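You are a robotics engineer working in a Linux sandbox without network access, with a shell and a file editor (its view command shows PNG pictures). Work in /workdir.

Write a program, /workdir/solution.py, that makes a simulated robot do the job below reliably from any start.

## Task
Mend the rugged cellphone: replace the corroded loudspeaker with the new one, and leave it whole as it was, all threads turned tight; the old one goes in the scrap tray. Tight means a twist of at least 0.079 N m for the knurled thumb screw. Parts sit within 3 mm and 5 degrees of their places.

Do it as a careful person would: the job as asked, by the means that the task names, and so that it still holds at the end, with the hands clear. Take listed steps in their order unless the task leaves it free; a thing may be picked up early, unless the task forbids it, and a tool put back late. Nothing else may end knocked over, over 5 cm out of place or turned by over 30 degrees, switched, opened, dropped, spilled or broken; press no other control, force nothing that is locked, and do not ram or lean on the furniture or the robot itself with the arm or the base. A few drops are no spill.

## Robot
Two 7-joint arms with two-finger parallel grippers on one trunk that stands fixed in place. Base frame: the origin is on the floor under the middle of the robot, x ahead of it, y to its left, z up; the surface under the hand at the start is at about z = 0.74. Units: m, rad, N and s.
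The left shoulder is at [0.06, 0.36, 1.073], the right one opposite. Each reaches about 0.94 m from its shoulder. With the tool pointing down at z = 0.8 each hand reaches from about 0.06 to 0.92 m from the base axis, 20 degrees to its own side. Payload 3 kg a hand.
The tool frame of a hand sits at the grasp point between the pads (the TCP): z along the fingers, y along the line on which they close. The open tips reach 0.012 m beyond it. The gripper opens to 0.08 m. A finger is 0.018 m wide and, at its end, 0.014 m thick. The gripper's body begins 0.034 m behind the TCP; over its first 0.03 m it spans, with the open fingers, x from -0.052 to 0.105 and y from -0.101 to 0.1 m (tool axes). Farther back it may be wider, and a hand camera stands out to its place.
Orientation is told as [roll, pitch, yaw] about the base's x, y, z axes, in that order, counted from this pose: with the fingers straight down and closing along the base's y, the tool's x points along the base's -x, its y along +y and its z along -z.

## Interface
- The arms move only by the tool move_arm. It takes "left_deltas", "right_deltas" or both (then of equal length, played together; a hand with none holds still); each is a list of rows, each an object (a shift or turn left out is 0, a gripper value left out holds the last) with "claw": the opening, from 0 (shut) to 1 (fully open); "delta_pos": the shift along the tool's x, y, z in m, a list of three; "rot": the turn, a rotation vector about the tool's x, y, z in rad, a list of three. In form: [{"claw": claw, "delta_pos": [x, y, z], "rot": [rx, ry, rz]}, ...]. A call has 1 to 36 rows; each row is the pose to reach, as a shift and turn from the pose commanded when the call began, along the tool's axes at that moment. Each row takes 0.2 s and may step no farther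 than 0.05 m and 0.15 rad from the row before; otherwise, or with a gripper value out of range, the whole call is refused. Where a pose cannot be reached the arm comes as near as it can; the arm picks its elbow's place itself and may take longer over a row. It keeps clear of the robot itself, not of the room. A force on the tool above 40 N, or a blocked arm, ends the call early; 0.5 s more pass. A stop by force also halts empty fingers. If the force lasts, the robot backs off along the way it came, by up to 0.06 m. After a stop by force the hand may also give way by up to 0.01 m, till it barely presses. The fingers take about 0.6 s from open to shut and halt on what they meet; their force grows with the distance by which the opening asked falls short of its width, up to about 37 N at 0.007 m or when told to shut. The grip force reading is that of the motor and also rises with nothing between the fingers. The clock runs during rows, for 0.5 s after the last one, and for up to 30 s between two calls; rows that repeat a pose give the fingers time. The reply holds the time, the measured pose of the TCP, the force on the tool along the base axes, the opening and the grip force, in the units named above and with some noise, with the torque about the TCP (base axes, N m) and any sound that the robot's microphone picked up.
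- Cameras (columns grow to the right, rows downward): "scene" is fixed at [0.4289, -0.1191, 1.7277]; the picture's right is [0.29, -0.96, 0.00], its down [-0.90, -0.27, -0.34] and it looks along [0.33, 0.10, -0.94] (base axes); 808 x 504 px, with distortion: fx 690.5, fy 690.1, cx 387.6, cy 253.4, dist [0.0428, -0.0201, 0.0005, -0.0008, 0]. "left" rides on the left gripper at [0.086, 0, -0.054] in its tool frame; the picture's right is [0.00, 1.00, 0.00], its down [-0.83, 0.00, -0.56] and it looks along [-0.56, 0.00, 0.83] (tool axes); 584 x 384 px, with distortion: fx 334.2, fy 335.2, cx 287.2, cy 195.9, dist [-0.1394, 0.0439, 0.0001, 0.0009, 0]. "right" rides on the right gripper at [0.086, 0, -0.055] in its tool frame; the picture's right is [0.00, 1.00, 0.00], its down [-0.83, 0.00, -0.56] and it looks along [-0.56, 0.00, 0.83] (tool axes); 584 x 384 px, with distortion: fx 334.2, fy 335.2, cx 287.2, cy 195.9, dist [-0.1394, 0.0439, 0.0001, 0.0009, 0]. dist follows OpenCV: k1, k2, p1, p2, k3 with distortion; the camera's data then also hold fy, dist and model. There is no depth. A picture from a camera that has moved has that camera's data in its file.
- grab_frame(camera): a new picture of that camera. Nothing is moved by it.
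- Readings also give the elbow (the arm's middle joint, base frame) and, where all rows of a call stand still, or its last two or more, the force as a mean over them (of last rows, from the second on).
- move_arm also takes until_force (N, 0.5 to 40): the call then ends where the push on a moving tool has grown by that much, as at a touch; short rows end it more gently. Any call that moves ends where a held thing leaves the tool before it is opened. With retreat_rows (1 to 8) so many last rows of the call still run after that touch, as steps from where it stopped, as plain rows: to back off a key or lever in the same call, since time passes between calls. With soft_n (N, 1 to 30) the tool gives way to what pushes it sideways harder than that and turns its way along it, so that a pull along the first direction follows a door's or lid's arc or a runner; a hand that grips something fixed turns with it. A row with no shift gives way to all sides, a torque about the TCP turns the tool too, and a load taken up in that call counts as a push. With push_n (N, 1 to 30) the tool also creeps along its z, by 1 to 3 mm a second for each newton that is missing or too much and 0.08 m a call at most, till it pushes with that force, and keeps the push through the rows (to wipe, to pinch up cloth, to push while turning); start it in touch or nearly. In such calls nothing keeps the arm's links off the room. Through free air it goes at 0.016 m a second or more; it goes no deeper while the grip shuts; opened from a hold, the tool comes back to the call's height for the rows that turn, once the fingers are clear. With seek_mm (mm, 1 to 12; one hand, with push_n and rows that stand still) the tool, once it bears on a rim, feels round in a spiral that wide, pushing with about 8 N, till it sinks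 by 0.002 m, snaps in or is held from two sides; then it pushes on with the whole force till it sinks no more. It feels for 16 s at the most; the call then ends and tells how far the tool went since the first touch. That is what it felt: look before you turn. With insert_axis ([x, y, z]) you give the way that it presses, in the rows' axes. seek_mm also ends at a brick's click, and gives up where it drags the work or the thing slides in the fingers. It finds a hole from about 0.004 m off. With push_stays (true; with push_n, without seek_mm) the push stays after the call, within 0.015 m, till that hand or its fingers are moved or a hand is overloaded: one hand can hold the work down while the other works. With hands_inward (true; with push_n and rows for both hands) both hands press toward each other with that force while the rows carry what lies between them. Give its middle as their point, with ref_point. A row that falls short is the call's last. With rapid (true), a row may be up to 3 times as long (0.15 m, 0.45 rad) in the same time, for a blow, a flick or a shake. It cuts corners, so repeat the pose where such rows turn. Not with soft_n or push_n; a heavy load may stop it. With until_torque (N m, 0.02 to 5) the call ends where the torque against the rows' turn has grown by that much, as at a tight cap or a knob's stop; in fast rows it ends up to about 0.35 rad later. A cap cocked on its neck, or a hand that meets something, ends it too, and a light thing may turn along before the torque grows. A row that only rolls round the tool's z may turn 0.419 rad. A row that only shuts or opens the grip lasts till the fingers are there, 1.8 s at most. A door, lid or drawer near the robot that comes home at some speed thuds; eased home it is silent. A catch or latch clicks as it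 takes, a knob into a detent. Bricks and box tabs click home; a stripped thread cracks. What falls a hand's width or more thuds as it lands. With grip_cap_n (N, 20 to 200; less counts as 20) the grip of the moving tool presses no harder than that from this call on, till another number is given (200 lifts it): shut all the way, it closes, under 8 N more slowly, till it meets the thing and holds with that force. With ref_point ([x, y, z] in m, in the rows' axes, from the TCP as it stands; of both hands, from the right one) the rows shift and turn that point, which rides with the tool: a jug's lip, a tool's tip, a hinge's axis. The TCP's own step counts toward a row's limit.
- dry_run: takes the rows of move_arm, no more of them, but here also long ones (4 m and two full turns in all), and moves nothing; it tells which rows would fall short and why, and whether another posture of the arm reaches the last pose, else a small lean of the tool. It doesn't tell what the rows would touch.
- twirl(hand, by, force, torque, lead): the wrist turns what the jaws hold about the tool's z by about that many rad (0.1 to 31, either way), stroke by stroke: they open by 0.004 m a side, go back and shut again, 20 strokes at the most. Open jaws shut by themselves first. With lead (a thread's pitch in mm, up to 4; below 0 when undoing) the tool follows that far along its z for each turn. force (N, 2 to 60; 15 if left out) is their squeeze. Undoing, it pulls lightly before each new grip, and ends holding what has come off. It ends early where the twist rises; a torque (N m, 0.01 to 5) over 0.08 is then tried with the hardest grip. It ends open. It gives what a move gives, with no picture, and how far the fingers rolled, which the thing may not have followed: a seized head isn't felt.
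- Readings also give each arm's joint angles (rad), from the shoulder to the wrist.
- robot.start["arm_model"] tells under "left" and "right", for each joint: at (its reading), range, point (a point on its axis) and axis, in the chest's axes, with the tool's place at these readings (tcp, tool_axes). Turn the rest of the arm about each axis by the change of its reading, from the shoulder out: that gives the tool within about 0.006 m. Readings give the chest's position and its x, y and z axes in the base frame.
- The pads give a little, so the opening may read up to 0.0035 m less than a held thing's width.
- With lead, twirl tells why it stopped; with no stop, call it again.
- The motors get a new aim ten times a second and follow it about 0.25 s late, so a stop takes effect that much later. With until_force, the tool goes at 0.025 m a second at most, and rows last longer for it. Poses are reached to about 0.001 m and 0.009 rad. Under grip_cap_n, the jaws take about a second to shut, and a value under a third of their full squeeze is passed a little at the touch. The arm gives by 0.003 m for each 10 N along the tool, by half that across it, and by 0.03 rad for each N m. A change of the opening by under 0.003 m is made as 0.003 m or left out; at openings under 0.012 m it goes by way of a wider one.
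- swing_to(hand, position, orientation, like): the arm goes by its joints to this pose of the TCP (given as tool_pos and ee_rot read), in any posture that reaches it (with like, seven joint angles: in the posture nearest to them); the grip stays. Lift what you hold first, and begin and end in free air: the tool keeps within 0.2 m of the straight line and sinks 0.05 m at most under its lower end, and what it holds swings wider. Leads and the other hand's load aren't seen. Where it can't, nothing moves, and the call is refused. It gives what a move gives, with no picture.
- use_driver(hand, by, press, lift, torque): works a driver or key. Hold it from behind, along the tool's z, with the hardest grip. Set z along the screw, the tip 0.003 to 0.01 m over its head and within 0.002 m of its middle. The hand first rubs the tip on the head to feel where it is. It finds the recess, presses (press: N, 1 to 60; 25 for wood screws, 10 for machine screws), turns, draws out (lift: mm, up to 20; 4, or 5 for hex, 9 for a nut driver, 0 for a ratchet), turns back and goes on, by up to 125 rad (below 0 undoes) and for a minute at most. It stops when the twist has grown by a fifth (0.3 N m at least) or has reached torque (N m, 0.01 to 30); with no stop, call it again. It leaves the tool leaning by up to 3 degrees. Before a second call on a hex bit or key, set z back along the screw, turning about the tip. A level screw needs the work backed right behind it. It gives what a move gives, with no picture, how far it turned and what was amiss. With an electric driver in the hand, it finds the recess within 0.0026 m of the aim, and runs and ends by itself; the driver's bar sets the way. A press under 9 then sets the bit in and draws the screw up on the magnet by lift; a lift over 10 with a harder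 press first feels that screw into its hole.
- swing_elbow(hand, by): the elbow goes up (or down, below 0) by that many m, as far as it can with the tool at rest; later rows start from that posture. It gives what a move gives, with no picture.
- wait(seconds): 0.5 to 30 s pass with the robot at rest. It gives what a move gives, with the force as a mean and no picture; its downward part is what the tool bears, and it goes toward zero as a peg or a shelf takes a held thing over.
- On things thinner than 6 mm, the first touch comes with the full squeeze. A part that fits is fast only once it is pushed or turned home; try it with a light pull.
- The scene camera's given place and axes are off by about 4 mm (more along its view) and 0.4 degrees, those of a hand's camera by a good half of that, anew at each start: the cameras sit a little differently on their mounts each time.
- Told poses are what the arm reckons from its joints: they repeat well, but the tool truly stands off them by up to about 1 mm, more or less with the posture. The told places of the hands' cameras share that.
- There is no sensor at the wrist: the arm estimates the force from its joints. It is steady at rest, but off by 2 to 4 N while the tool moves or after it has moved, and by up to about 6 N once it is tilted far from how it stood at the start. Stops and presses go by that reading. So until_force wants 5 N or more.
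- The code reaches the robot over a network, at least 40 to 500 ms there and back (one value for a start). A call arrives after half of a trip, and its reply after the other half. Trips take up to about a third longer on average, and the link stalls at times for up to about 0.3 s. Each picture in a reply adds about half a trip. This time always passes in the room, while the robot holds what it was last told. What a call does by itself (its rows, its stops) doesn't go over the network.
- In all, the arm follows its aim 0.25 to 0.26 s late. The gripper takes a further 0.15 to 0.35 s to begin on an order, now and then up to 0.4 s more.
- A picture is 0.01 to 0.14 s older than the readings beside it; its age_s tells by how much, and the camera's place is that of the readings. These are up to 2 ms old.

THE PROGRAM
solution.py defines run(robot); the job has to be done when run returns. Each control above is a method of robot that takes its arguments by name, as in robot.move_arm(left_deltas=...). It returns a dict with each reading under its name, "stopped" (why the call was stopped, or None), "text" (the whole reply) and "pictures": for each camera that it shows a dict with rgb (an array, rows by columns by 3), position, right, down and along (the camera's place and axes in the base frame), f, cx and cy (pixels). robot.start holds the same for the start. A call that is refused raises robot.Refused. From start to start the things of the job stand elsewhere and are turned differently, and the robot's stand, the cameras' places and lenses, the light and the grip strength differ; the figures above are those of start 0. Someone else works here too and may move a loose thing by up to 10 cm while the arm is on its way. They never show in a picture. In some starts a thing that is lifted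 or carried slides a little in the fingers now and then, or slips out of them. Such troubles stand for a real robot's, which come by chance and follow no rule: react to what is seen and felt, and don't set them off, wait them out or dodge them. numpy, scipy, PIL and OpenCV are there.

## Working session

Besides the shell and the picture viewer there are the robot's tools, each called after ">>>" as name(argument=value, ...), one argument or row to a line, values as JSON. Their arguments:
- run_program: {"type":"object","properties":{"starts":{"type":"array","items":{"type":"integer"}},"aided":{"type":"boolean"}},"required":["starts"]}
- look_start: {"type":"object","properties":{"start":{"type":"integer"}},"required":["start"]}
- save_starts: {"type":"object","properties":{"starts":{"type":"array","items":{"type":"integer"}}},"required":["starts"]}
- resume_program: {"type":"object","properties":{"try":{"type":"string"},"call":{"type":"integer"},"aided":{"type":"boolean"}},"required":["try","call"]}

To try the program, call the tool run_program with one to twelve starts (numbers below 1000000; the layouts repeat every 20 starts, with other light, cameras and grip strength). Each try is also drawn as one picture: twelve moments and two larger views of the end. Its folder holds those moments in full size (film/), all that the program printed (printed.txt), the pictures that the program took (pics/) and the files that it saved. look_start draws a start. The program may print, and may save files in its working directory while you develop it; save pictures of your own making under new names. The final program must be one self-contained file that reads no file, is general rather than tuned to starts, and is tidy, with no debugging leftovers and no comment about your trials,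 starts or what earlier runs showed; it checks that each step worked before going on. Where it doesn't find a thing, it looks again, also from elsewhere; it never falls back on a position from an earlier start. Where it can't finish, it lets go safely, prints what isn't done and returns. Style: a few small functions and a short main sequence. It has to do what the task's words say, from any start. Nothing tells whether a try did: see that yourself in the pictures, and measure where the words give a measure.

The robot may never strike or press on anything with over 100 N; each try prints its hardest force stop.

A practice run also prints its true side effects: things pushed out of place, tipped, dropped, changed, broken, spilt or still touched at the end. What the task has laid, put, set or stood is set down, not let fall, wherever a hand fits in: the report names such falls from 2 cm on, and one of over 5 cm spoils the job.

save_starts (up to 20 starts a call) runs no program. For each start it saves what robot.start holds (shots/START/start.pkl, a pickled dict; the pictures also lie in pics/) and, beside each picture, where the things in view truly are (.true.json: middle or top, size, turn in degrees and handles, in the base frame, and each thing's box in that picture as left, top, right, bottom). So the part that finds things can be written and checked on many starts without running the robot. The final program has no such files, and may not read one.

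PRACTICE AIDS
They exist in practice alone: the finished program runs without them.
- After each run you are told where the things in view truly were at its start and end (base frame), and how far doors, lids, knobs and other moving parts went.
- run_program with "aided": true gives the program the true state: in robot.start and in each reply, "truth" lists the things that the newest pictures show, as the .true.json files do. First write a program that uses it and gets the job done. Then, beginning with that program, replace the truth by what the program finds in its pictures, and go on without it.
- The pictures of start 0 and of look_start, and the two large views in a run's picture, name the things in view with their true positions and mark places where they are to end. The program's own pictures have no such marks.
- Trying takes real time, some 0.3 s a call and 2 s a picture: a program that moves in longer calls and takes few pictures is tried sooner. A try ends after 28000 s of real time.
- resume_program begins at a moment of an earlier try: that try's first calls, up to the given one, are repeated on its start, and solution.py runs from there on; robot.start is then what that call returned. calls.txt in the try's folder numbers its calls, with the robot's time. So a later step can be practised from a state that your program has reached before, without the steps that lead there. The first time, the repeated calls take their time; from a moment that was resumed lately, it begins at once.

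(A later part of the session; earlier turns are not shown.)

```bash
cd /workdir; awk '$1>=53' runs/018_start4/log.txt | grep -v "move_ l [0-9]*  \[" | grep -v twirl | cut -c1-215 | head -135
```

```text
  53   268.5     move_ l 1 {'until_force': 20} [607.1 165.2 808.5 111.2   0.1   0.2] F [ 2.2  0.2 -1.2] Tz -0.18 w 0.0147 g 37.2  
  57   274.9   fit LOOSE screw stand [21, 22] [688.0 309.9 742.1   0.1  -0.2  -0.0] 1.0 step [-0.0  0.0  0.1 -0.0 -0.2  0.0] true [688, 310, 746, -90.0, 0]
  57   274.9   fit FLAT screw stand [21, 22] [688.0 309.9 742.0   0.1  -0.0  -0.0] 1.0 step [ 0.0 -0.0  0.0 -0.0 -0.0  0.0] true [688, 310, 746, -90.0, 0]
  57   274.9 put upper thumb screw grip [ 0.0  0.0 -3.9  0.0  0.0  0.0] goal [688.0 334.9 763.0   0.1  -0.0  -0.0]
  59   276.6   fit HELD upper thumb screw [23] [688.8 334.3 803.7   0.1   0.0   0.1] 0.44 step [ 1.0 -0.5 -0.4 -0.0  0.0 -0.0] true [688, 335, 796, -95.0, 0]
  61   283.1     move_ l 22 {'until_force': 6} [688.5 334.7 765.6   0.1   0.0   0.1] F [0.6 0.3 1.2] Tz 0.11 w 0.0147 g 37.0 STOP 
  63   286.8     move_ l 7 {'until_force': 20} [688.2 334.4 807.3   0.0   0.0   0.1] F [ 1.5 -0.8 -1.3] Tz 0.0 w 0.0296 g 0.0  
  63   286.8 put done, true [688, 334, 753, -98.0, 4]
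  67   290.7   fit LOOSE upper thumb screw [24, 25] [688.1 333.4 760.7   0.1  -0.3   0.9] 1.0 step [ 1.5 -0.8 -2.3  0.9 -0.3 -0.0] true [688, 334, 753, -98.0, 4]
  67   290.7   fit FLAT upper thumb screw [24, 25] [688.1 333.5 760.7   0.1  -0.0   0.0] 0.94 step [ 0.0  0.1 -0.0  0.0 -0.0 -0.0] true [688, 334, 753, -98.0, 4]
  67   290.7 === step 2 take out the lower thumb screw
  71   295.5   fit LOOSE lower thumb screw [26, 27] [607.5  54.7 790.7   0.2   0.7  -0.6] 1.0 step [ 0.1 -0.1 -0.3 -0.6  0.7  0.0] true [608, 55, 782, -90.0, 0]
  71   295.5   fit FLAT lower thumb screw [26, 27] [607.3  54.7 791.0   0.2   0.0  -0.0] 1.0 step [-0.2  0.0 -0.0 -0.0  0.0  0.0] true [608, 55, 782, -90.0, 0]
  73   299.1     move_ l 7 {'until_force': 8} [608.1  54.5 794.3   0.1   0.1   0.0] F [ 0.3  0.6 -1.0] Tz 0.16 w 0.0304 g 0.2  
  80   488.9     move_ l 1 {'until_force': 20} [607.9  55.2 809.1 101.1   0.2   0.0] F [ 2.1 -1.4 -2.1] Tz -0.02 w 0.0147 g 36.8  
  84   494.9   fit LOOSE screw stand [28, 29] [687.9 310.0 742.2  -0.0   0.0  -0.2] 0.92 step [-0.2  0.1  0.2 -0.2  0.0 -0.1] true [688, 310, 746, -90.0, 0]
  84   494.9   fit FLAT screw stand [28, 29] [688.0 310.0 742.0   0.1  -0.0  -0.0] 0.92 step [ 0.1 -0.1  0.0 -0.0 -0.0  0.1] true [688, 310, 746, -90.0, 0]
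  84   494.9 put lower thumb screw grip [ 0.0  0.0 -4.0  0.0  0.0  0.0] goal [688.1 285.0 763.0   0.1  -0.0  -0.0]
  86   496.6   fit HELD lower thumb screw [30] [689.3 285.0 804.4  -0.1   0.2  -0.1] 0.44 step [ 1.4  0.3 -0.2  0.0  0.2  0.0] true [689, 285, 797, -98.0, 0]
  88   502.6     move_ l 22 {'until_force': 6} [687.9 285.0 772.4   0.0   0.0   0.3] F [ 3.0 -0.3 -1.6] Tz 0.09 w 0.0147 g 37.4 STOP 
  89   505.3     move_ l 3 {'push_n': 8, 'seek_mm': 3} [687.2 285.1 765.9   0.0  -0.3   0.3] F [ 1.2 -1.7  1.1] Tz 0.02 w 0.0147 g 36.6 STOP ['the left tool went since the first touch: [-0.001, 0.0002, -0.0063]', 's
  91   509.1     move_ l 7 {'until_force': 20} [687.3 285.2 807.5   0.0  -0.4   0.3] F [ 1.3 -0.1 -1.4] Tz 0.02 w 0.0298 g 0.1  
  91   509.1 put done, true [688, 286, 753, -101.0, 4]
  95   512.5   fit LOOSE lower thumb screw [31, 32] [687.9 286.4 762.4   0.1   1.0  -2.3] 0.97 step [ 0.5 -0.2 -0.6 -2.3  1.0  0.0] true [688, 286, 753, -101.0, 4]
  95   512.5   fit FLAT lower thumb screw [31, 32] [687.5 286.5 763.0   0.2   0.0  -0.0] 0.88 step [-0.4  0.1 -0.0 -0.0  0.0  0.0] true [688, 286, 753, -101.0, 4]
  95   512.5 === step 3 take off the rear shell
 101   522.2   fit LOOSE rear shell [34, 35] [607.2 110.8 781.0 -89.9  -0.2  -0.0] 0.93 step [ 0.1  0.1  0.0 -0.0 -0.2 -0.2] true [607, 111, 771, -90.0, 0]
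 101   522.2   fit FLAT rear shell [34, 35] [607.2 110.8 781.0 -89.9  -0.0  -0.0] 0.93 step [ 0.0  0.0  0.0 -0.0 -0.0 -0.0] true [607, 111, 771, -90.0, 0]
 103   527.4     move_ l 15 {'until_force': 8} [607.4 111.1 779.4 -89.9   0.0  -0.1] F [ 2.0 -1.3 -0.3] Tz 0.04 w 0.0716 g 0.1  
 105   531.3     move_ l 6 {'until_force': 20} [607.2 110.9 813.8 -89.9   0.0  -0.1] F [ 1.6  0.1 -0.6] Tz -0.05 w 0.0573 g 36.9  
 105   531.3 put rear shell grip [ 0.3  0.0  1.6  0.0 -0.0  0.0] goal [484.0 109.8 760.0 -89.8   0.0   0.0]
 107   533.2   fit HELD rear shell [36] [483.7 109.4 814.9 -89.8  -0.5  -0.0] 0.94 step [-0.1 -0.1  0.2  0.1 -0.5  0.1] true [484, 109, 805, -90.0, 0]
 109   540.2     move_ l 25 {'until_force': 6} [484.3 109.9 760.8 -89.9   0.0   0.0] F [ 1.5  0.6 -1.6] Tz 0.25 w 0.0573 g 37.4  
 110   541.6     move_ l 3 {'until_force': 6} [484.3 110.0 758.2 -89.9   0.0   0.0] F [ 0.5  0.3 -0.2] Tz 0.16 w 0.0573 g 37.2 STOP 
 112   545.6     move_ l 9 {'until_force': 20} [484.1 110.3 807.9 -89.9   0.0   0.0] F [0.6 0.0 0.3] Tz -0.2 w 0.0722 g 0.0  
 112   545.6 put done, true [484, 110, 750, -90.0, 0]
 116   549.1   fit LOOSE rear shell [37, 38] [484.2 109.6 760.3 -89.8  -0.2  -0.1] 0.95 step [-0.4 -0.1  0.3 -0.1 -0.2 -0.1] true [484, 110, 750, -90.0, 0]
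 116   549.1   fit FLAT rear shell [37, 38] [484.3 109.4 760.0 -89.8  -0.0   0.0] 0.94 step [ 0.2  0.0  0.0  0.0 -0.0  0.0] true [484, 110, 750, -90.0, 0]
 116   549.1 === step 4 take off the battery
 122   559.6   fit LOOSE battery [40, 41] [606.9 111.6 778.2 -89.9  -0.2  -0.0] 1.0 step [ 0.2  0.1 -0.3 -0.0 -0.2 -0.1] true [607, 111, 775, -90.0, 0]
 122   559.6   fit FLAT battery [40, 41] [606.8 111.8 778.5 -89.9  -0.0  -0.0] 1.0 step [-0.2 -0.0 -0.0 -0.0 -0.0  0.0] true [607, 111, 775, -90.0, 0]
 124   564.2     move_ l 12 {'until_force': 8} [606.6 112.0 784.3 -90.1   0.0   0.0] F [ 0.3 -1.1  0.8] Tz 0.2 w 0.0521 g 0.1  
 126   567.8     move_ l 5 {'until_force': 20} [607.1 111.8 808.8 -89.8   0.0   0.1] F [1.1 0.7 0.3] Tz -0.14 w 0.0372 g 36.9  
 126   567.8 put battery grip [ 0.2  0.0 -5.9  0.0 -0.0  0.0] goal [608.0 257.8 748.0 -89.8   0.0   0.0]
 128   569.7   fit HELD battery [42] [608.2 257.6 802.7 -89.6  -0.6   0.1] 1.0 step [ 0.1 -0.1 -0.3  0.0 -0.6  0.2] true [608, 257, 799, -90.0, 0]
 130   576.7     move_ l 25 {'until_force': 6} [607.5 258.2 757.6 -89.8   0.0   0.0] F [ 1.8  0.3 -0.8] Tz -0.04 w 0.0372 g 36.8  
 131   578.4     move_ l 4 {'until_force': 6} [608.2 258.3 753.8 -89.8   0.0   0.0] F [ 0.3 -0.3 -1.2] Tz -0.03 w 0.0372 g 37.4 STOP 
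 133   582.6     move_ l 9 {'until_force': 20} [607.3 257.7 807.4 -89.8   0.0   0.0] F [ 1.9  0.6 -2.0] Tz 0.07 w 0.0521 g 0.2  
 133   582.6 put done, true [607, 257, 744, -90.0, 0]
 137   586.2   fit LOOSE battery [43, 44] [607.1 258.1 747.8 -89.6  -0.2   0.1] 1.0 step [-0.2 -0.0 -0.2  0.1 -0.2 -0.1] true [607, 257, 744, -90.0, 0]
 137   586.2   fit FLAT battery [43, 44] [607.1 258.2 748.0 -89.6  -0.0  -0.0] 1.0 step [-0.1 -0.0 -0.0 -0.0 -0.0  0.0] true [607, 257, 744, -90.0, 0]
 137   586.2 === step 5 take off the inner frame
 143   596.7   fit LOOSE inner frame [46, 47] [607.3 110.3 770.4 -89.9  -0.3  -0.0] 0.9 step [-0.2  0.1  0.4 -0.0 -0.3  0.0] true [607, 110, 771, -90.0, 0]
 143   596.7   fit FLAT inner frame [46, 47] [607.4 110.1 770.0 -89.9  -0.0   0.0] 0.74 step [ 0.2  0.0  0.0  0.0 -0.0  0.0] true [607, 110, 771, -90.0, 0]
 145   602.2     move_ l 14 {'until_force': 8} [607.4 110.1 779.7 -90.1   0.1   0.2] F [ 1.5 -0.2  0.2] Tz 0.01 w 0.0609 g 0.1  
 147   605.9     move_ l 5 {'until_force': 20} [607.4 110.0 808.1 -90.1   0.1   0.2] F [ 1.8 -0.6 -0.6] Tz -0.18 w 0.0458 g 37.3  
 147   605.9 put inner frame grip [ 0.2  0.0 -9.9  0.0 -0.1  0.0] goal [520.0 241.8 742.0 -89.8   0.0   0.0]
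 149   607.9   fit HELD inner frame [48] [519.8 243.0 797.0 -90.1  -0.5   0.2] 0.83 step [-0.5 -0.1  0.2 -0.0 -0.5  0.1] true [520, 243, 798, -90.0, 0]
 151   614.9     move_ l 25 {'until_force': 6} [520.9 241.9 755.9 -89.6   0.1   0.2] F [ 1.0  0.5 -0.8] Tz 0.1 w 0.0458 g 36.7  
 152   616.6     move_ l 4 {'until_force': 6} [520.8 241.6 752.7 -89.6   0.1   0.2] F [ 2.0  0.0 -0.9] Tz 0.12 w 0.0458 g 37.2 STOP 
 154   620.6     move_ l 10 {'until_force': 20} [519.4 241.5 807.9 -89.6   0.1   0.2] F [ 1.6  0.4 -2.1] Tz -0.08 w 0.0609 g 0.1  
 154   620.6 put done, true [520, 242, 743, -90.0, 0]
 158   624.1   fit LOOSE inner frame [49, 50] [520.0 242.0 742.0 -89.5  -0.3  -0.2] 0.92 step [-0.1  0.0 -0.0 -0.2 -0.3 -0.1] true [520, 242, 743, -90.0, 0]
 158   624.1   fit FLAT inner frame [49, 50] [520.0 242.0 742.0 -89.5  -0.0  -0.0] 0.91 step [ 0.0 -0.0  0.0 -0.0 -0.0  0.0] true [520, 242, 743, -90.0, 0]
 158   624.1 === step 6 scrap the old loudspeaker
 162   628.6   fit LOOSE corroded loudspeaker [51, 52] [607.2  83.3 767.1 -89.9  -0.5  -0.1] 0.97 step [ 0.5  0.3 -0.9 -0.1 -0.5  0.1] true [607, 84, 764, -90.0, 0]
 162   628.6   fit FLAT corroded loudspeaker [51, 52] [607.1  83.9 768.0 -89.9   0.0  -0.0] 0.93 step [-0.7 -0.1 -0.0 -0.0  0.0 -0.0] true [607, 84, 764, -90.0, 0]
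 164   634.1     move_ l 16 {'until_force': 8} [607.5  83.7 776.7 -90.2  -0.1  -0.2] F [0.4 0.8 0.2] Tz 0.07 w 0.0418 g 0.1  
 166   638.0     move_ l 6 {'until_force': 20} [607.7  83.9 811.3 -90.1  -0.1  -0.1] F [ 2.1 -0.6 -0.7] Tz -0.08 w 0.0269 g 36.3  
 170   643.8   fit LOOSE scrap tray [53, 54] [ 538.0 -130.6  762.4 -179.9   -0.6   -0.2] 0.78 step [-0.6 -0.2  0.4 -0.2 -0.6 -0.3] true [538, -130, 751, -90.0, 0]
 170   643.8   fit FLAT scrap tray [53, 54] [ 537.8 -130.4  762.0 -179.9   -0.0   -0.0] 0.76 step [ 0.2 -0.2  0.0 -0.0 -0.0  0.1] true [538, -130, 751, -90.0, 0]
 170   643.8 put corroded loudspeaker grip [-0.2  0.0 -9.1  0.0  0.1  0.0] goal [ 537.8 -130.4  751.0 -179.9   -0.0   -0.0]
 172   645.5   fit HELD corroded loudspeaker [55] [ 539.3 -130.6  802.1 -179.9   -0.5    0.1] 0.31 step [-2.2 -0.1  0.3  0.0 -0.5  0.0] true [537, -131, 798, -180.0, 0]
 174   653.0     move_ l 25 {'until_force': 6} [ 537.9 -130.7  760.3 -179.9    0.0    0.1] F [ 2.0  0.9 -0.2] Tz 0.06 w 0.0269 g 37.0 STOP 
 176   657.0     move_ l 8 {'until_force': 20} [ 537.9 -129.8  807.5 -179.9    0.0    0.1] F [ 1.8  0.0 -1.0] Tz -0.11 w 0.0418 g 0.1  
 176   657.0 put done, true [538, -131, 747, -180.0, 0]
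 180   660.4   fit LOOSE corroded loudspeaker [56, 57] [ 537.0 -130.7  750.4 -179.5    3.1    1.1] 0.9 step [ 0.5 -0.0 -0.6  1.1  3.1  0.7] true [538, -131, 747, -180.0, 0]
 180   660.4 === step 7 fit the new loudspeaker
 184   666.6   fit LOOSE speaker pocket [58, 59] [607.5  83.4 760.7 -89.7  -0.9   0.5] 0.95 step [ 0.2  0.1 -0.3  0.5 -0.9  0.2] true [608, 110, 766, -90.0, 0]
 184   666.6   fit FLAT speaker pocket [58, 59] [607.4  83.6 761.0 -89.7  -0.0   0.0] 0.95 step [-0.3 -0.1 -0.0  0.0 -0.0 -0.1] true [608, 110, 766, -90.0, 0]
 188   671.0   fit LOOSE new loudspeaker [60, 61] [ 693.8  -59.2  758.1 -105.2   -1.3    0.2] 1.0 step [ 0.6  0.5 -0.9  0.2 -1.3 -0.4] true [694, -59, 755, -105.0, 0]
 188   671.0   fit FLAT new loudspeaker [60, 61] [ 693.9  -58.6  759.0 -105.4   -0.0    0.0] 0.99 step [-0.6 -0.1 -0.0  0.0 -0.0 -0.2] true [694, -59, 755, -105.0, 0]
 190   677.3     move_ l 20 {'until_force': 8} [ 694.2  -59.3  767.9 -105.3    0.1    0.1] F [ 1.0  1.2 -0.5] Tz -0.04 w 0.0418 g 0.1  
 192   681.6     move_ l 8 {'until_force': 20} [ 693.4  -58.2  811.4 -105.3    0.1    0.0] F [ 0.8  0.8 -2.4] Tz -0.12 w 0.0269 g 36.9  
 192   681.6 put new loudspeaker grip [-0.3  0.0 -9.1  0.0 -0.1  0.0] goal [607.4  83.6 768.0 -89.7  -0.0   0.0]
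 194   683.7   fit HELD new loudspeaker [62] [607.3  84.6 802.2 -89.9  -0.8  -0.1] 1.0 step [-0.6 -0.1  0.1 -0.0 -0.9  0.0] true [607, 84, 798, -90.0, 0]
 196   689.6     move_ l 18 {'until_force': 6} [607.9  83.0 777.1 -89.9   0.2  -0.1] F [ 0.4 -0.2  0.0] Tz 0.04 w 0.0269 g 36.9 STOP 
 198   692.6     move_ l 6 {'until_force': 20} [607.8  83.1 807.1 -89.9   0.2  -0.1] F [ 1.5  0.6 -0.5] Tz -0.05 w 0.0418 g 0.1  
 198   692.6 put done, true [608, 83, 764, -90.0, 0]
 202   696.1   fit LOOSE new loudspeaker [63, 64] [607.8  83.0 767.1 -89.8  -1.2   0.2] 1.0 step [ 0.7  0.4 -0.9  0.2 -1.2  0.2] true [608, 83, 764, -90.0, 0]
 202   696.1   fit FLAT new loudspeaker [63, 64] [607.7  83.6 768.0 -90.0  -0.0   0.0] 0.99 step [-0.7 -0.1 -0.0  0.0 -0.0 -0.2] true [608, 83, 764, -90.0, 0]
 202   696.1 === step 8 put back the inner frame
 206   699.9   fit LOOSE open phone [65, 66] [607.6 110.1 778.7 -89.9  -0.3   0.2] 1.0 step [-0.0 -0.1  0.2  0.2 -0.3 -0.2] true [608, 110, 766, -90.0, 0]
 206   699.9   fit FLAT open phone [65, 66] [607.7 110.1 778.5 -89.8  -0.0   0.0] 0.97 step [ 0.0  0.1  0.0  0.0 -0.0  0.1] true [608, 110, 766, -90.0, 0]
 210   704.3   fit LOOSE inner frame [67, 68] [519.9 242.1 741.9 -89.5  -0.3  -0.1] 0.86 step [ 0.1  0.0 -0.1 -0.1 -0.3 -0.1] true [520, 242, 743, -90.0, 0]
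 210   704.3   fit FLAT inner frame [67, 68] [519.9 242.1 742.0 -89.5  -0.0  -0.0] 0.83 step [-0.0 -0.0  0.0 -0.0 -0.0  0.0] true [520, 242, 743, -90.0, 0]
 212   711.7     move_ l 25 {'until_force': 8} [520.4 242.3 758.4 -89.3  -0.2   0.0] F [ 1.1  0.0 -0.3] Tz -0.04 w 0.0609 g 0.1  
 213   713.0     move_ l 3 {'until_force': 8} [520.4 242.1 752.6 -89.3  -0.2   0.0] F [ 1.4 -1.2  0.0] Tz 0.05 w 0.0609 g 0.1  
 215   717.9     move_ l 10 {'until_force': 20} [519.5 242.7 807.6 -89.3  -0.1   0.0] F [ 1.0  0.3 -2.3] Tz -0.15 w 0.0458 g 37.2  
 215   717.9 put inner frame grip [ -0.0   0.0 -10.6   0.0   0.2   0.0] goal [607.7 110.1 770.0 -89.8  -0.0   0.0]
 217   719.8   fit HELD inner frame [69] [608.3 110.7 796.8 -89.9  -0.5  -0.2] 0.74 step [-0.1 -0.1  0.2  0.0 -0.5 -0.2] true [608, 110, 798, -90.0, 0]
 219   724.8     move_ l 14 {'until_force': 6} [608.2 110.0 780.9 -89.6  -0.2  -0.2] F [ 1.6 -0.7  1.1] Tz -0.04 w 0.0458 g 37.0 STOP 
 221   727.9     move_ l 5 {'until_force': 20} [607.8 110.4 807.0 -89.6  -0.2  -0.2] F [ 0.6 -0.5 -0.7] Tz 0.0 w 0.0609 g 0.1  
 221   727.9 put done, true [608, 110, 771, -90.0, 0]
 225   731.4   fit LOOSE inner frame [70, 71] [608.2 110.0 770.3 -89.9  -0.6   0.2] 0.89 step [-0.4  0.0  0.3  0.2 -0.6 -0.2] true [608, 110, 771, -90.0, 0]
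 225   731.4   fit FLAT inner frame [70, 71] [608.2 109.8 770.0 -89.8  -0.0   0.0] 0.71 step [ 0.2  0.0  0.0  0.0 -0.0  0.1] true [608, 110, 771, -90.0, 0]
 225   731.4 === step 9 put back the battery
 229   735.2   fit LOOSE inner frame [72, 73] [608.1 110.1 770.7 -89.9  -0.3   0.1] 0.89 step [-0.5 -0.1  0.7  0.1 -0.3  0.1] true [608, 110, 771, -90.0, 0]
 229   735.2   fit FLAT inner frame [72, 73] [608.1 109.6 770.0 -89.9  -0.0   0.0] 0.67 step [ 0.4  0.1  0.0  0.0 -0.0 -0.0] true [608, 110, 771, -90.0, 0]
 233   739.4   fit LOOSE battery [74, 75] [607.0 258.1 747.8 -89.6  -0.2  -0.0] 1.0 step [ 0.0 -0.0 -0.2 -0.0 -0.2 -0.1] true [607, 257, 744, -90.0, 0]
 233   739.4   fit FLAT battery [74, 75] [607.0 258.2 748.0 -89.5  -0.0  -0.0] 1.0 step [-0.1 -0.0 -0.0 -0.0 -0.0  0.0] true [607, 257, 744, -90.0, 0]
 235   747.1     move_ l 25 {'until_force': 8} [607.0 258.9 757.5 -89.6   0.0   0.1] F [ 1.9 -0.1 -1.1] Tz 0.1 w 0.0519 g 0.1  
 236   748.3     move_ l 2 {'until_force': 8} [607.3 258.9 754.3 -89.6   0.0   0.1] F [ 1.5 -1.2 -0.8] Tz 0.14 w 0.0519 g 0.0  
 238   752.8     move_ l 10 {'until_force': 20} [606.9 259.0 808.7 -89.6   0.0  -0.3] F [ 0.8  0.4 -1.1] Tz 0.07 w 0.0367 g 36.8  
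 238   752.8 put battery grip [ 0.6  0.0 -6.5  0.0 -0.0  0.0] goal [608.1 109.6 778.5 -89.9  -0.0   0.0]
 240   754.8   fit HELD battery [76] [608.8 109.4 801.7 -89.7  -0.2  -0.1] 1.0 step [ 0.2 -0.1 -0.4  0.2 -0.2 -0.1] true [609, 109, 798, -90.0, 0]
 242   759.2     move_ l 13 {'until_force': 6} [609.0 110.1 789.3 -90.1   0.0  -0.3] F [ 2.5  0.0 -1.0] Tz 0.14 w 0.0367 g 36.9 STOP 
 243   766.9     move_ l 3 {'push_n': 8, 'seek_mm': 3} [606.8 112.5 785.1 -89.7  -0.1   0.2] F [ 3.7 -2.0  0.2] Tz -0.04 w 0.0367 g 37.4 STOP ['the left tool went since the first touch: [-0.0018, 0.0024, -0.0039]', 
 245   769.6     move_ l 4 {'until_force': 20} [606.4 112.4 807.4 -89.7  -0.1   0.2] F [ 1.7  0.2 -1.4] Tz -0.3 w 0.0519 g 0.1  
 245   769.6 put done, true [607, 111, 775, -90.0, 0]
 249   773.0   fit LOOSE battery [77, 78] [607.1 111.5 778.1 -89.9  -0.4   0.2] 1.0 step [ 0.3  0.1 -0.4  0.2 -0.4 -0.2] true [607, 111, 775, -90.0, 0]
 249   773.0   fit FLAT battery [77, 78] [607.1 111.8 778.5 -89.8  -0.0   0.0] 1.0 step [-0.3 -0.1 -0.0  0.0 -0.0  0.0] true [607, 111, 775, -90.0, 0]
 251   778.2     move_ l 12 {'until_force': 8} [606.9 112.0 784.6 -89.7  -0.1  -0.1] F [ 0.3 -1.3 -0.1] Tz 0.16 w 0.0519 g 0.0  
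 253   781.7     move_ l 5 {'until_force': 20} [606.9 111.5 809.9 -89.7   0.3   0.0] F [ 1.1 -1.6 -1.7] Tz -0.07 w 0.037 g 36.8  
 253   781.7 put battery grip [-0.3  0.0 -6.2  0.0 -0.3  0.0] goal [608.1 109.6 778.5 -89.9  -0.0   0.0]
 255   783.1   fit HELD battery [79] [608.3 109.4 802.0 -89.8  -0.2   0.0] 1.0 step [-0.0 -0.2 -0.5  0.1 -0.2 -0.1] true [608, 109, 799, -90.0, 0]
 257   787.4     move_ l 13 {'until_force': 6} [608.7 108.8 788.9 -90.2   0.3  -0.1] F [-0.1 -0.3 -0.2] Tz 0.04 w 0.037 g 36.9 STOP 
 258   790.6     move_ l 3 {'push_n': 8, 'seek_mm': 3} [608.3 111.4 784.8 -90.1   0.2  -0.1] F [ 1.1 -1.2 -0.2] Tz 0.07 w 0.037 g 36.8 STOP ['the left tool went since the first touch: [-0.0006, 0.0029, -0.0038]', 's
 260   793.5     move_ l 4 {'until_force': 20} [608.2 111.7 807.4 -90.2   0.2  -0.1] F [ 2.5 -1.0 -1.6] Tz 0.06 w 0.0519 g 0.0  ['stops so far: 1, the hardest at 40 N']
 260   793.5 put done, true [607, 111, 775, -90.0, 0]
 264   797.0   fit LOOSE battery [80, 81] [607.1 111.1 777.9 -90.0  -0.3   0.2] 1.0 step [ 0.6  0.2 -0.6  0.2 -0.3 -0.1] true [607, 111, 775, -90.0, 0]
 264   797.0   fit FLAT battery [80, 81] [607.0 111.5 778.5 -90.0  -0.0  -0.0] 1.0 step [-0.4 -0.1 -0.0 -0.0 -0.0  0.0] true [607, 111, 775, -90.0, 0]
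 266   801.6     move_ l 12 {'until_force': 8} [607.3 111.3 785.4 -90.0   0.0   0.0] F [ 1.7  0.4 -0.8] Tz 0.06 w 0.0519 g 0.0  ['stops so far: 1, the hardest at 40 N']
 268   805.4     move_ l 5 {'until_force': 20} [607.3 111.8 809.0 -90.0   0.0   0.0] F [ 0.5  0.5 -1.0] Tz -0.06 w 0.0367 g 37.7  ['stops so far: 1, the hardest at 40 N']
 268   805.4 put battery grip [-0.2  0.0 -6.8  0.0 -0.0  0.0] goal [608.1 109.6 778.5 -89.9  -0.0   0.0]
```

```bash
cd /workdir; awk '$1>=80 && $1<=96' runs/018_start11/log.txt | cut -c1-260 | head -30; echo; awk '$1>=152' runs/018_start11/log.txt | cut -c1-260 | head -40
```

```text
  80   472.6     move_ l 1 {'until_force': 20} [756.7   4.5 808.7  79.2  -0.2  -0.2] F [ 0.6  0.8 -1.3] Tz -0.14 w 0.0143 g 38.7  
  81   476.0     move_ l 14  [837.7 299.6 829.2   0.4   0.0   0.1] F [2.1 2.2 0.3] Tz -0.04 w 0.0143 g 39.0  
  83   477.6     move_ l 4  [837.0 259.6 808.3  -0.1   0.0   0.1] F [ 1.5  1.8 -0.9] Tz -0.02 w 0.0143 g 39.4  
  84   477.6   fit LOOSE screw stand [28, 29] [838.2 259.8 741.8  -0.3   0.0  -0.4] 0.92 step [-0.0 -0.0 -0.2 -0.4  0.0 -0.2] true [838, 260, 746, -90.0, 0]
  84   477.6   fit FLAT screw stand [28, 29] [838.0 259.7 742.0  -0.1   0.0  -0.0] 0.92 step [-0.1 -0.1 -0.0 -0.0  0.0  0.2] true [838, 260, 746, -90.0, 0]
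  84   477.6 put lower thumb screw grip [-0.0  0.0 -5.9  0.0  0.0  0.0] goal [838.0 234.7 763.0  -0.1   0.0  -0.0]
  85   479.0     move_ l 3  [837.8 234.7 808.5   0.0   0.0   0.1] F [ 0.4  0.6 -1.7] Tz -0.04 w 0.0143 g 39.2  
  86   479.0   fit HELD lower thumb screw [30] [837.6 234.5 802.7  -0.0  -0.2   0.1] 0.62 step [-0.2 -0.3  0.1  0.0 -0.2 -0.0] true [838, 235, 794, -88.0, 0]
  87   479.9     move_ l 1  [837.9 234.8 805.8  -0.1   0.0   0.1] F [-0.1  0.5 -1.0] Tz -0.02 w 0.0143 g 38.9  
  88   484.3     move_ l 21 {'until_force': 6} [837.8 235.0 773.3   0.0   0.1   0.1] F [ 1.0  4.0 -1.2] Tz -0.08 w 0.0143 g 38.8 STOP 
  89   493.4     move_ l 3 {'push_n': 8, 'seek_mm': 3} [838.7 237.6 768.5   0.0   0.2  -0.1] F [-0.6  1.3  1.6] Tz -0.09 w 0.0143 g 38.4 STOP ['the left tool went since the first touch: [0.0002, 0.0028, 0.0]', 'stopped in row 3 (left hand): it sank and bears a
  90   494.6     move_ l 1  [838.5 237.9 767.7   0.0   0.1  -0.1] F [-0.3  1.5  0.3] Tz -0.05 w 0.0302 g 0.0  
  91   496.7     move_ l 7 {'until_force': 20} [838.2 238.1 806.3   0.0   0.2  -0.1] F [ 1.1 -0.1 -1.2] Tz -0.01 w 0.0302 g 0.1  
  91   496.7 put done, true [839, 238, 753, -84.0, 5]
  92   498.1     move_ l 4  [837.7 194.8 827.0   0.1   0.1  -0.2] F [-0.1  0.1 -0.1] Tz -0.13 w 0.08 g 0.1  
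  94   499.7     move_ l 4  [838.4 237.2 807.4   0.1  -0.2   0.1] F [ 1.2 -3.4 -1.8] Tz -0.03 w 0.08 g 0.1  
  95   499.7   fit LOOSE lower thumb screw [31, 32] [839.1 237.0 762.2  -0.0   2.3   2.1] 0.88 step [ 0.7  0.2 -0.8  2.1  2.3 -0.0] true [839, 238, 753, -84.0, 5]
  95   499.7 === step 3 take off the rear shell
  96   502.8     move_ l 12  [ 587.1   60.0 1059.8    0.0    0.2    0.1] F [0.6 2.2 1.1] Tz 0.03 w 0.08 g 0.1  

 152   595.0     move_ l 3 {'until_force': 6} [646.7 192.1 752.4 -90.0  -0.1   0.1] F [ 0.2  0.4 -0.2] Tz -0.09 w 0.0457 g 39.1 STOP 
 153   595.9     move_ l 1  [646.7 192.1 752.4 -90.0  -0.1   0.1] F [-0.1  0.5 -0.3] Tz -0.09 w 0.0607 g 0.1  
 154   598.7     move_ l 10 {'until_force': 20} [645.3 192.0 807.2 -90.0  -0.1   0.1] F [ 1.0  1.7 -1.0] Tz -0.03 w 0.0607 g 0.0  
 154   598.7 put done, true [647, 192, 743, -90.0, 0]
 155   600.1     move_ l 4  [606.0 192.5 827.2 -90.0  -0.1   0.1] F [0.3 0.7 0.7] Tz -0.01 w 0.0798 g 0.0  
 157   601.7     move_ l 4  [646.4 192.6 806.7 -90.0  -0.1  -0.2] F [1.1 1.1 0.4] Tz -0.08 w 0.0798 g 0.0  
 158   601.7   fit LOOSE inner frame [49, 50] [646.5 192.5 741.9 -90.1  -0.0  -0.2] 0.87 step [ 0.3  0.1 -0.1 -0.2 -0.0 -0.0] true [647, 192, 743, -90.0, 0]
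 158   601.7   fit FLAT inner frame [49, 50] [646.4 192.5 742.0 -90.1   0.0  -0.0] 0.87 step [-0.1 -0.0 -0.0 -0.0  0.0  0.0] true [647, 192, 743, -90.0, 0]
 158   601.7 === step 6 scrap the old loudspeaker
 159   605.3     move_ l 14  [ 450.2  400.4 1000.6   -0.3    0.0    0.0] F [1.4 2.2 0.2] Tz -0.06 w 0.0798 g 0.1  
 160   609.1     move_ r 16  [715.1  33.0 830.9  90.0  -1.5  -2.8] F [-0.3 -0.7 -0.6] Tz 0.01 w 0.08 g 0.1  
 162   610.7     move_ r 4  [756.7  33.3 812.9  90.1  -1.5  -2.7] F [-0.2  0.4  0.6] Tz -0.01 w 0.08 g 0.1  
 163   610.7   fit LOOSE corroded loudspeaker [51, 52] [758.1  33.7 766.8 -89.9  -0.1  -0.1] 0.94 step [-1.1  0.4 -1.2 -0.1 -0.1  0.1] true [757, 33, 764, -90.0, 0]
 163   610.7   fit FLAT corroded loudspeaker [51, 52] [758.0  32.7 768.0 -90.1  -0.0   0.0] 0.85 step [ 1.0 -0.1 -0.0  0.0 -0.0 -0.2] true [757, 33, 764, -90.0, 0]
 164   612.4     move_ r 2  [757.0  32.7 807.4  90.1  -1.5  -2.7] F [-0.9 -1.4  1.9] Tz 0.02 w 0.042 g 0.2  
 165   616.1     move_ r 16 {'until_force': 8} [757.4  33.4 777.7  90.1  -1.5  -2.6] F [0.6 0.5 1.2] Tz -0.07 w 0.042 g 0.1  
 166   618.0     move_ r 1  [757.5  33.4 778.0  90.0  -1.5  -2.4] F [0.1 0.7 2.5] Tz -0.11 w 0.0267 g 38.6  
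 167   620.0     move_ r 6 {'until_force': 20} [757.6  32.8 811.1  90.0  -1.5  -2.4] F [-0.6 -1.0  0.8] Tz -0.24 w 0.0267 g 39.2  
 168   622.8     move_ r 16  [ 710.1 -135.8  824.5  150.2   -0.5   -0.9] F [1.2 0.4 0.8] Tz -0.12 w 0.0 g 30.2 STOP ['stopped in row 10 (right hand): the held thing left the tool; the commanded pose is now the measured one']
 169   623.6     move_ r 1 {'until_force': 20} [ 710.3 -135.7  824.6  150.1   -0.5   -0.9] F [1.1 0.3 0.5] Tz -0.13 w 0.0 g 30.2  
 170   624.8     move_ r 3  [ 691.5 -170.6  827.5  150.3    0.1    0.0] F [ 1.8 -1.3  1.9] Tz -0.04 w 0.0798 g 0.1  
 172   626.4     move_ r 4  [ 736.5 -151.3  886.9  150.3    0.0    0.0] F [-0.4  0.9 -0.2] Tz -0.06 w 0.0798 g 0.0  
 174   630.9     move_ r 9  [ 740.6 -128.1  886.9 -164.4    0.1    0.1] F [-0.2 -1.4  0.5] Tz -0.01 w 0.0798 g 0.0  
 176   635.5     move_ r 9  [ 809.9 -192.6 1027.1  150.2   -0.3   -0.1] F [1.0 0.8 1.2] Tz -0.06 w 0.0798 g 0.1  
 178   638.9     move_ r 9  [ 739.6 -247.0 1026.6  104.2    0.2   -0.3] F [0.6 0.8 1.5] Tz 0.04 w 0.0798 g 0.1  
 180   640.6     move_ l 1  [ 451.0  399.7 1000.8   -0.3    0.0    0.0] F [0.4 2.1 1.6] Tz -0.08 w 0.0798 g 0.1  
 181   644.4     move_ r 16  [ 449.5 -399.0 1000.6   -0.4   -0.2    0.0] F [-0.7  1.0  1.6] Tz -0.05 w 0.0798 g 0.0  
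 181   644.4 end; cpu 11.754044677
```

```bash
cd /workdir; ls; ls dev runs | head -80; wc dev/sol.py dev/hook.py
```

```text
dev
pics
runs
shots
solution.py
start0
dev:
a.png
b.png
core.py
e1.py
e10.py
e11.py
e12.py
e2.py
e3.py
e4.py
e5.py
e6.py
e7.py
e8.py
e9.py
ed.py
hook.py
lk.py
mf.py
mont.py
res.py
s4.py
sc0.png
sc1.png
sc2.png
sc3.png
sol.py
t1.py
t10.py
t2.py
t3.py
t4.py
t5.py
t6.py
t7.py
t8.py
t9.py
vl.py
xlib.py

runs:
002_start2
003_start4
004_start4
005_start4
006_start4
007_start4
008_start4
009_start4
010_start0
010_start1
010_start10
010_start12
010_start13
010_start14
010_start3
010_start5
010_start6
010_start7
010_start8
010_start9
011_start14
011_start2
011_start4
011_start6
012_start4
013_start2
013_start4
014_start14
014_start2
014_start4
015_start11
015_start4
016_start11
016_start4
017_start11
017_start4
018_start11
018_start4
  653  3845 30231 dev/sol.py
   79   584  4951 dev/hook.py
  732  4429 35182 total
```

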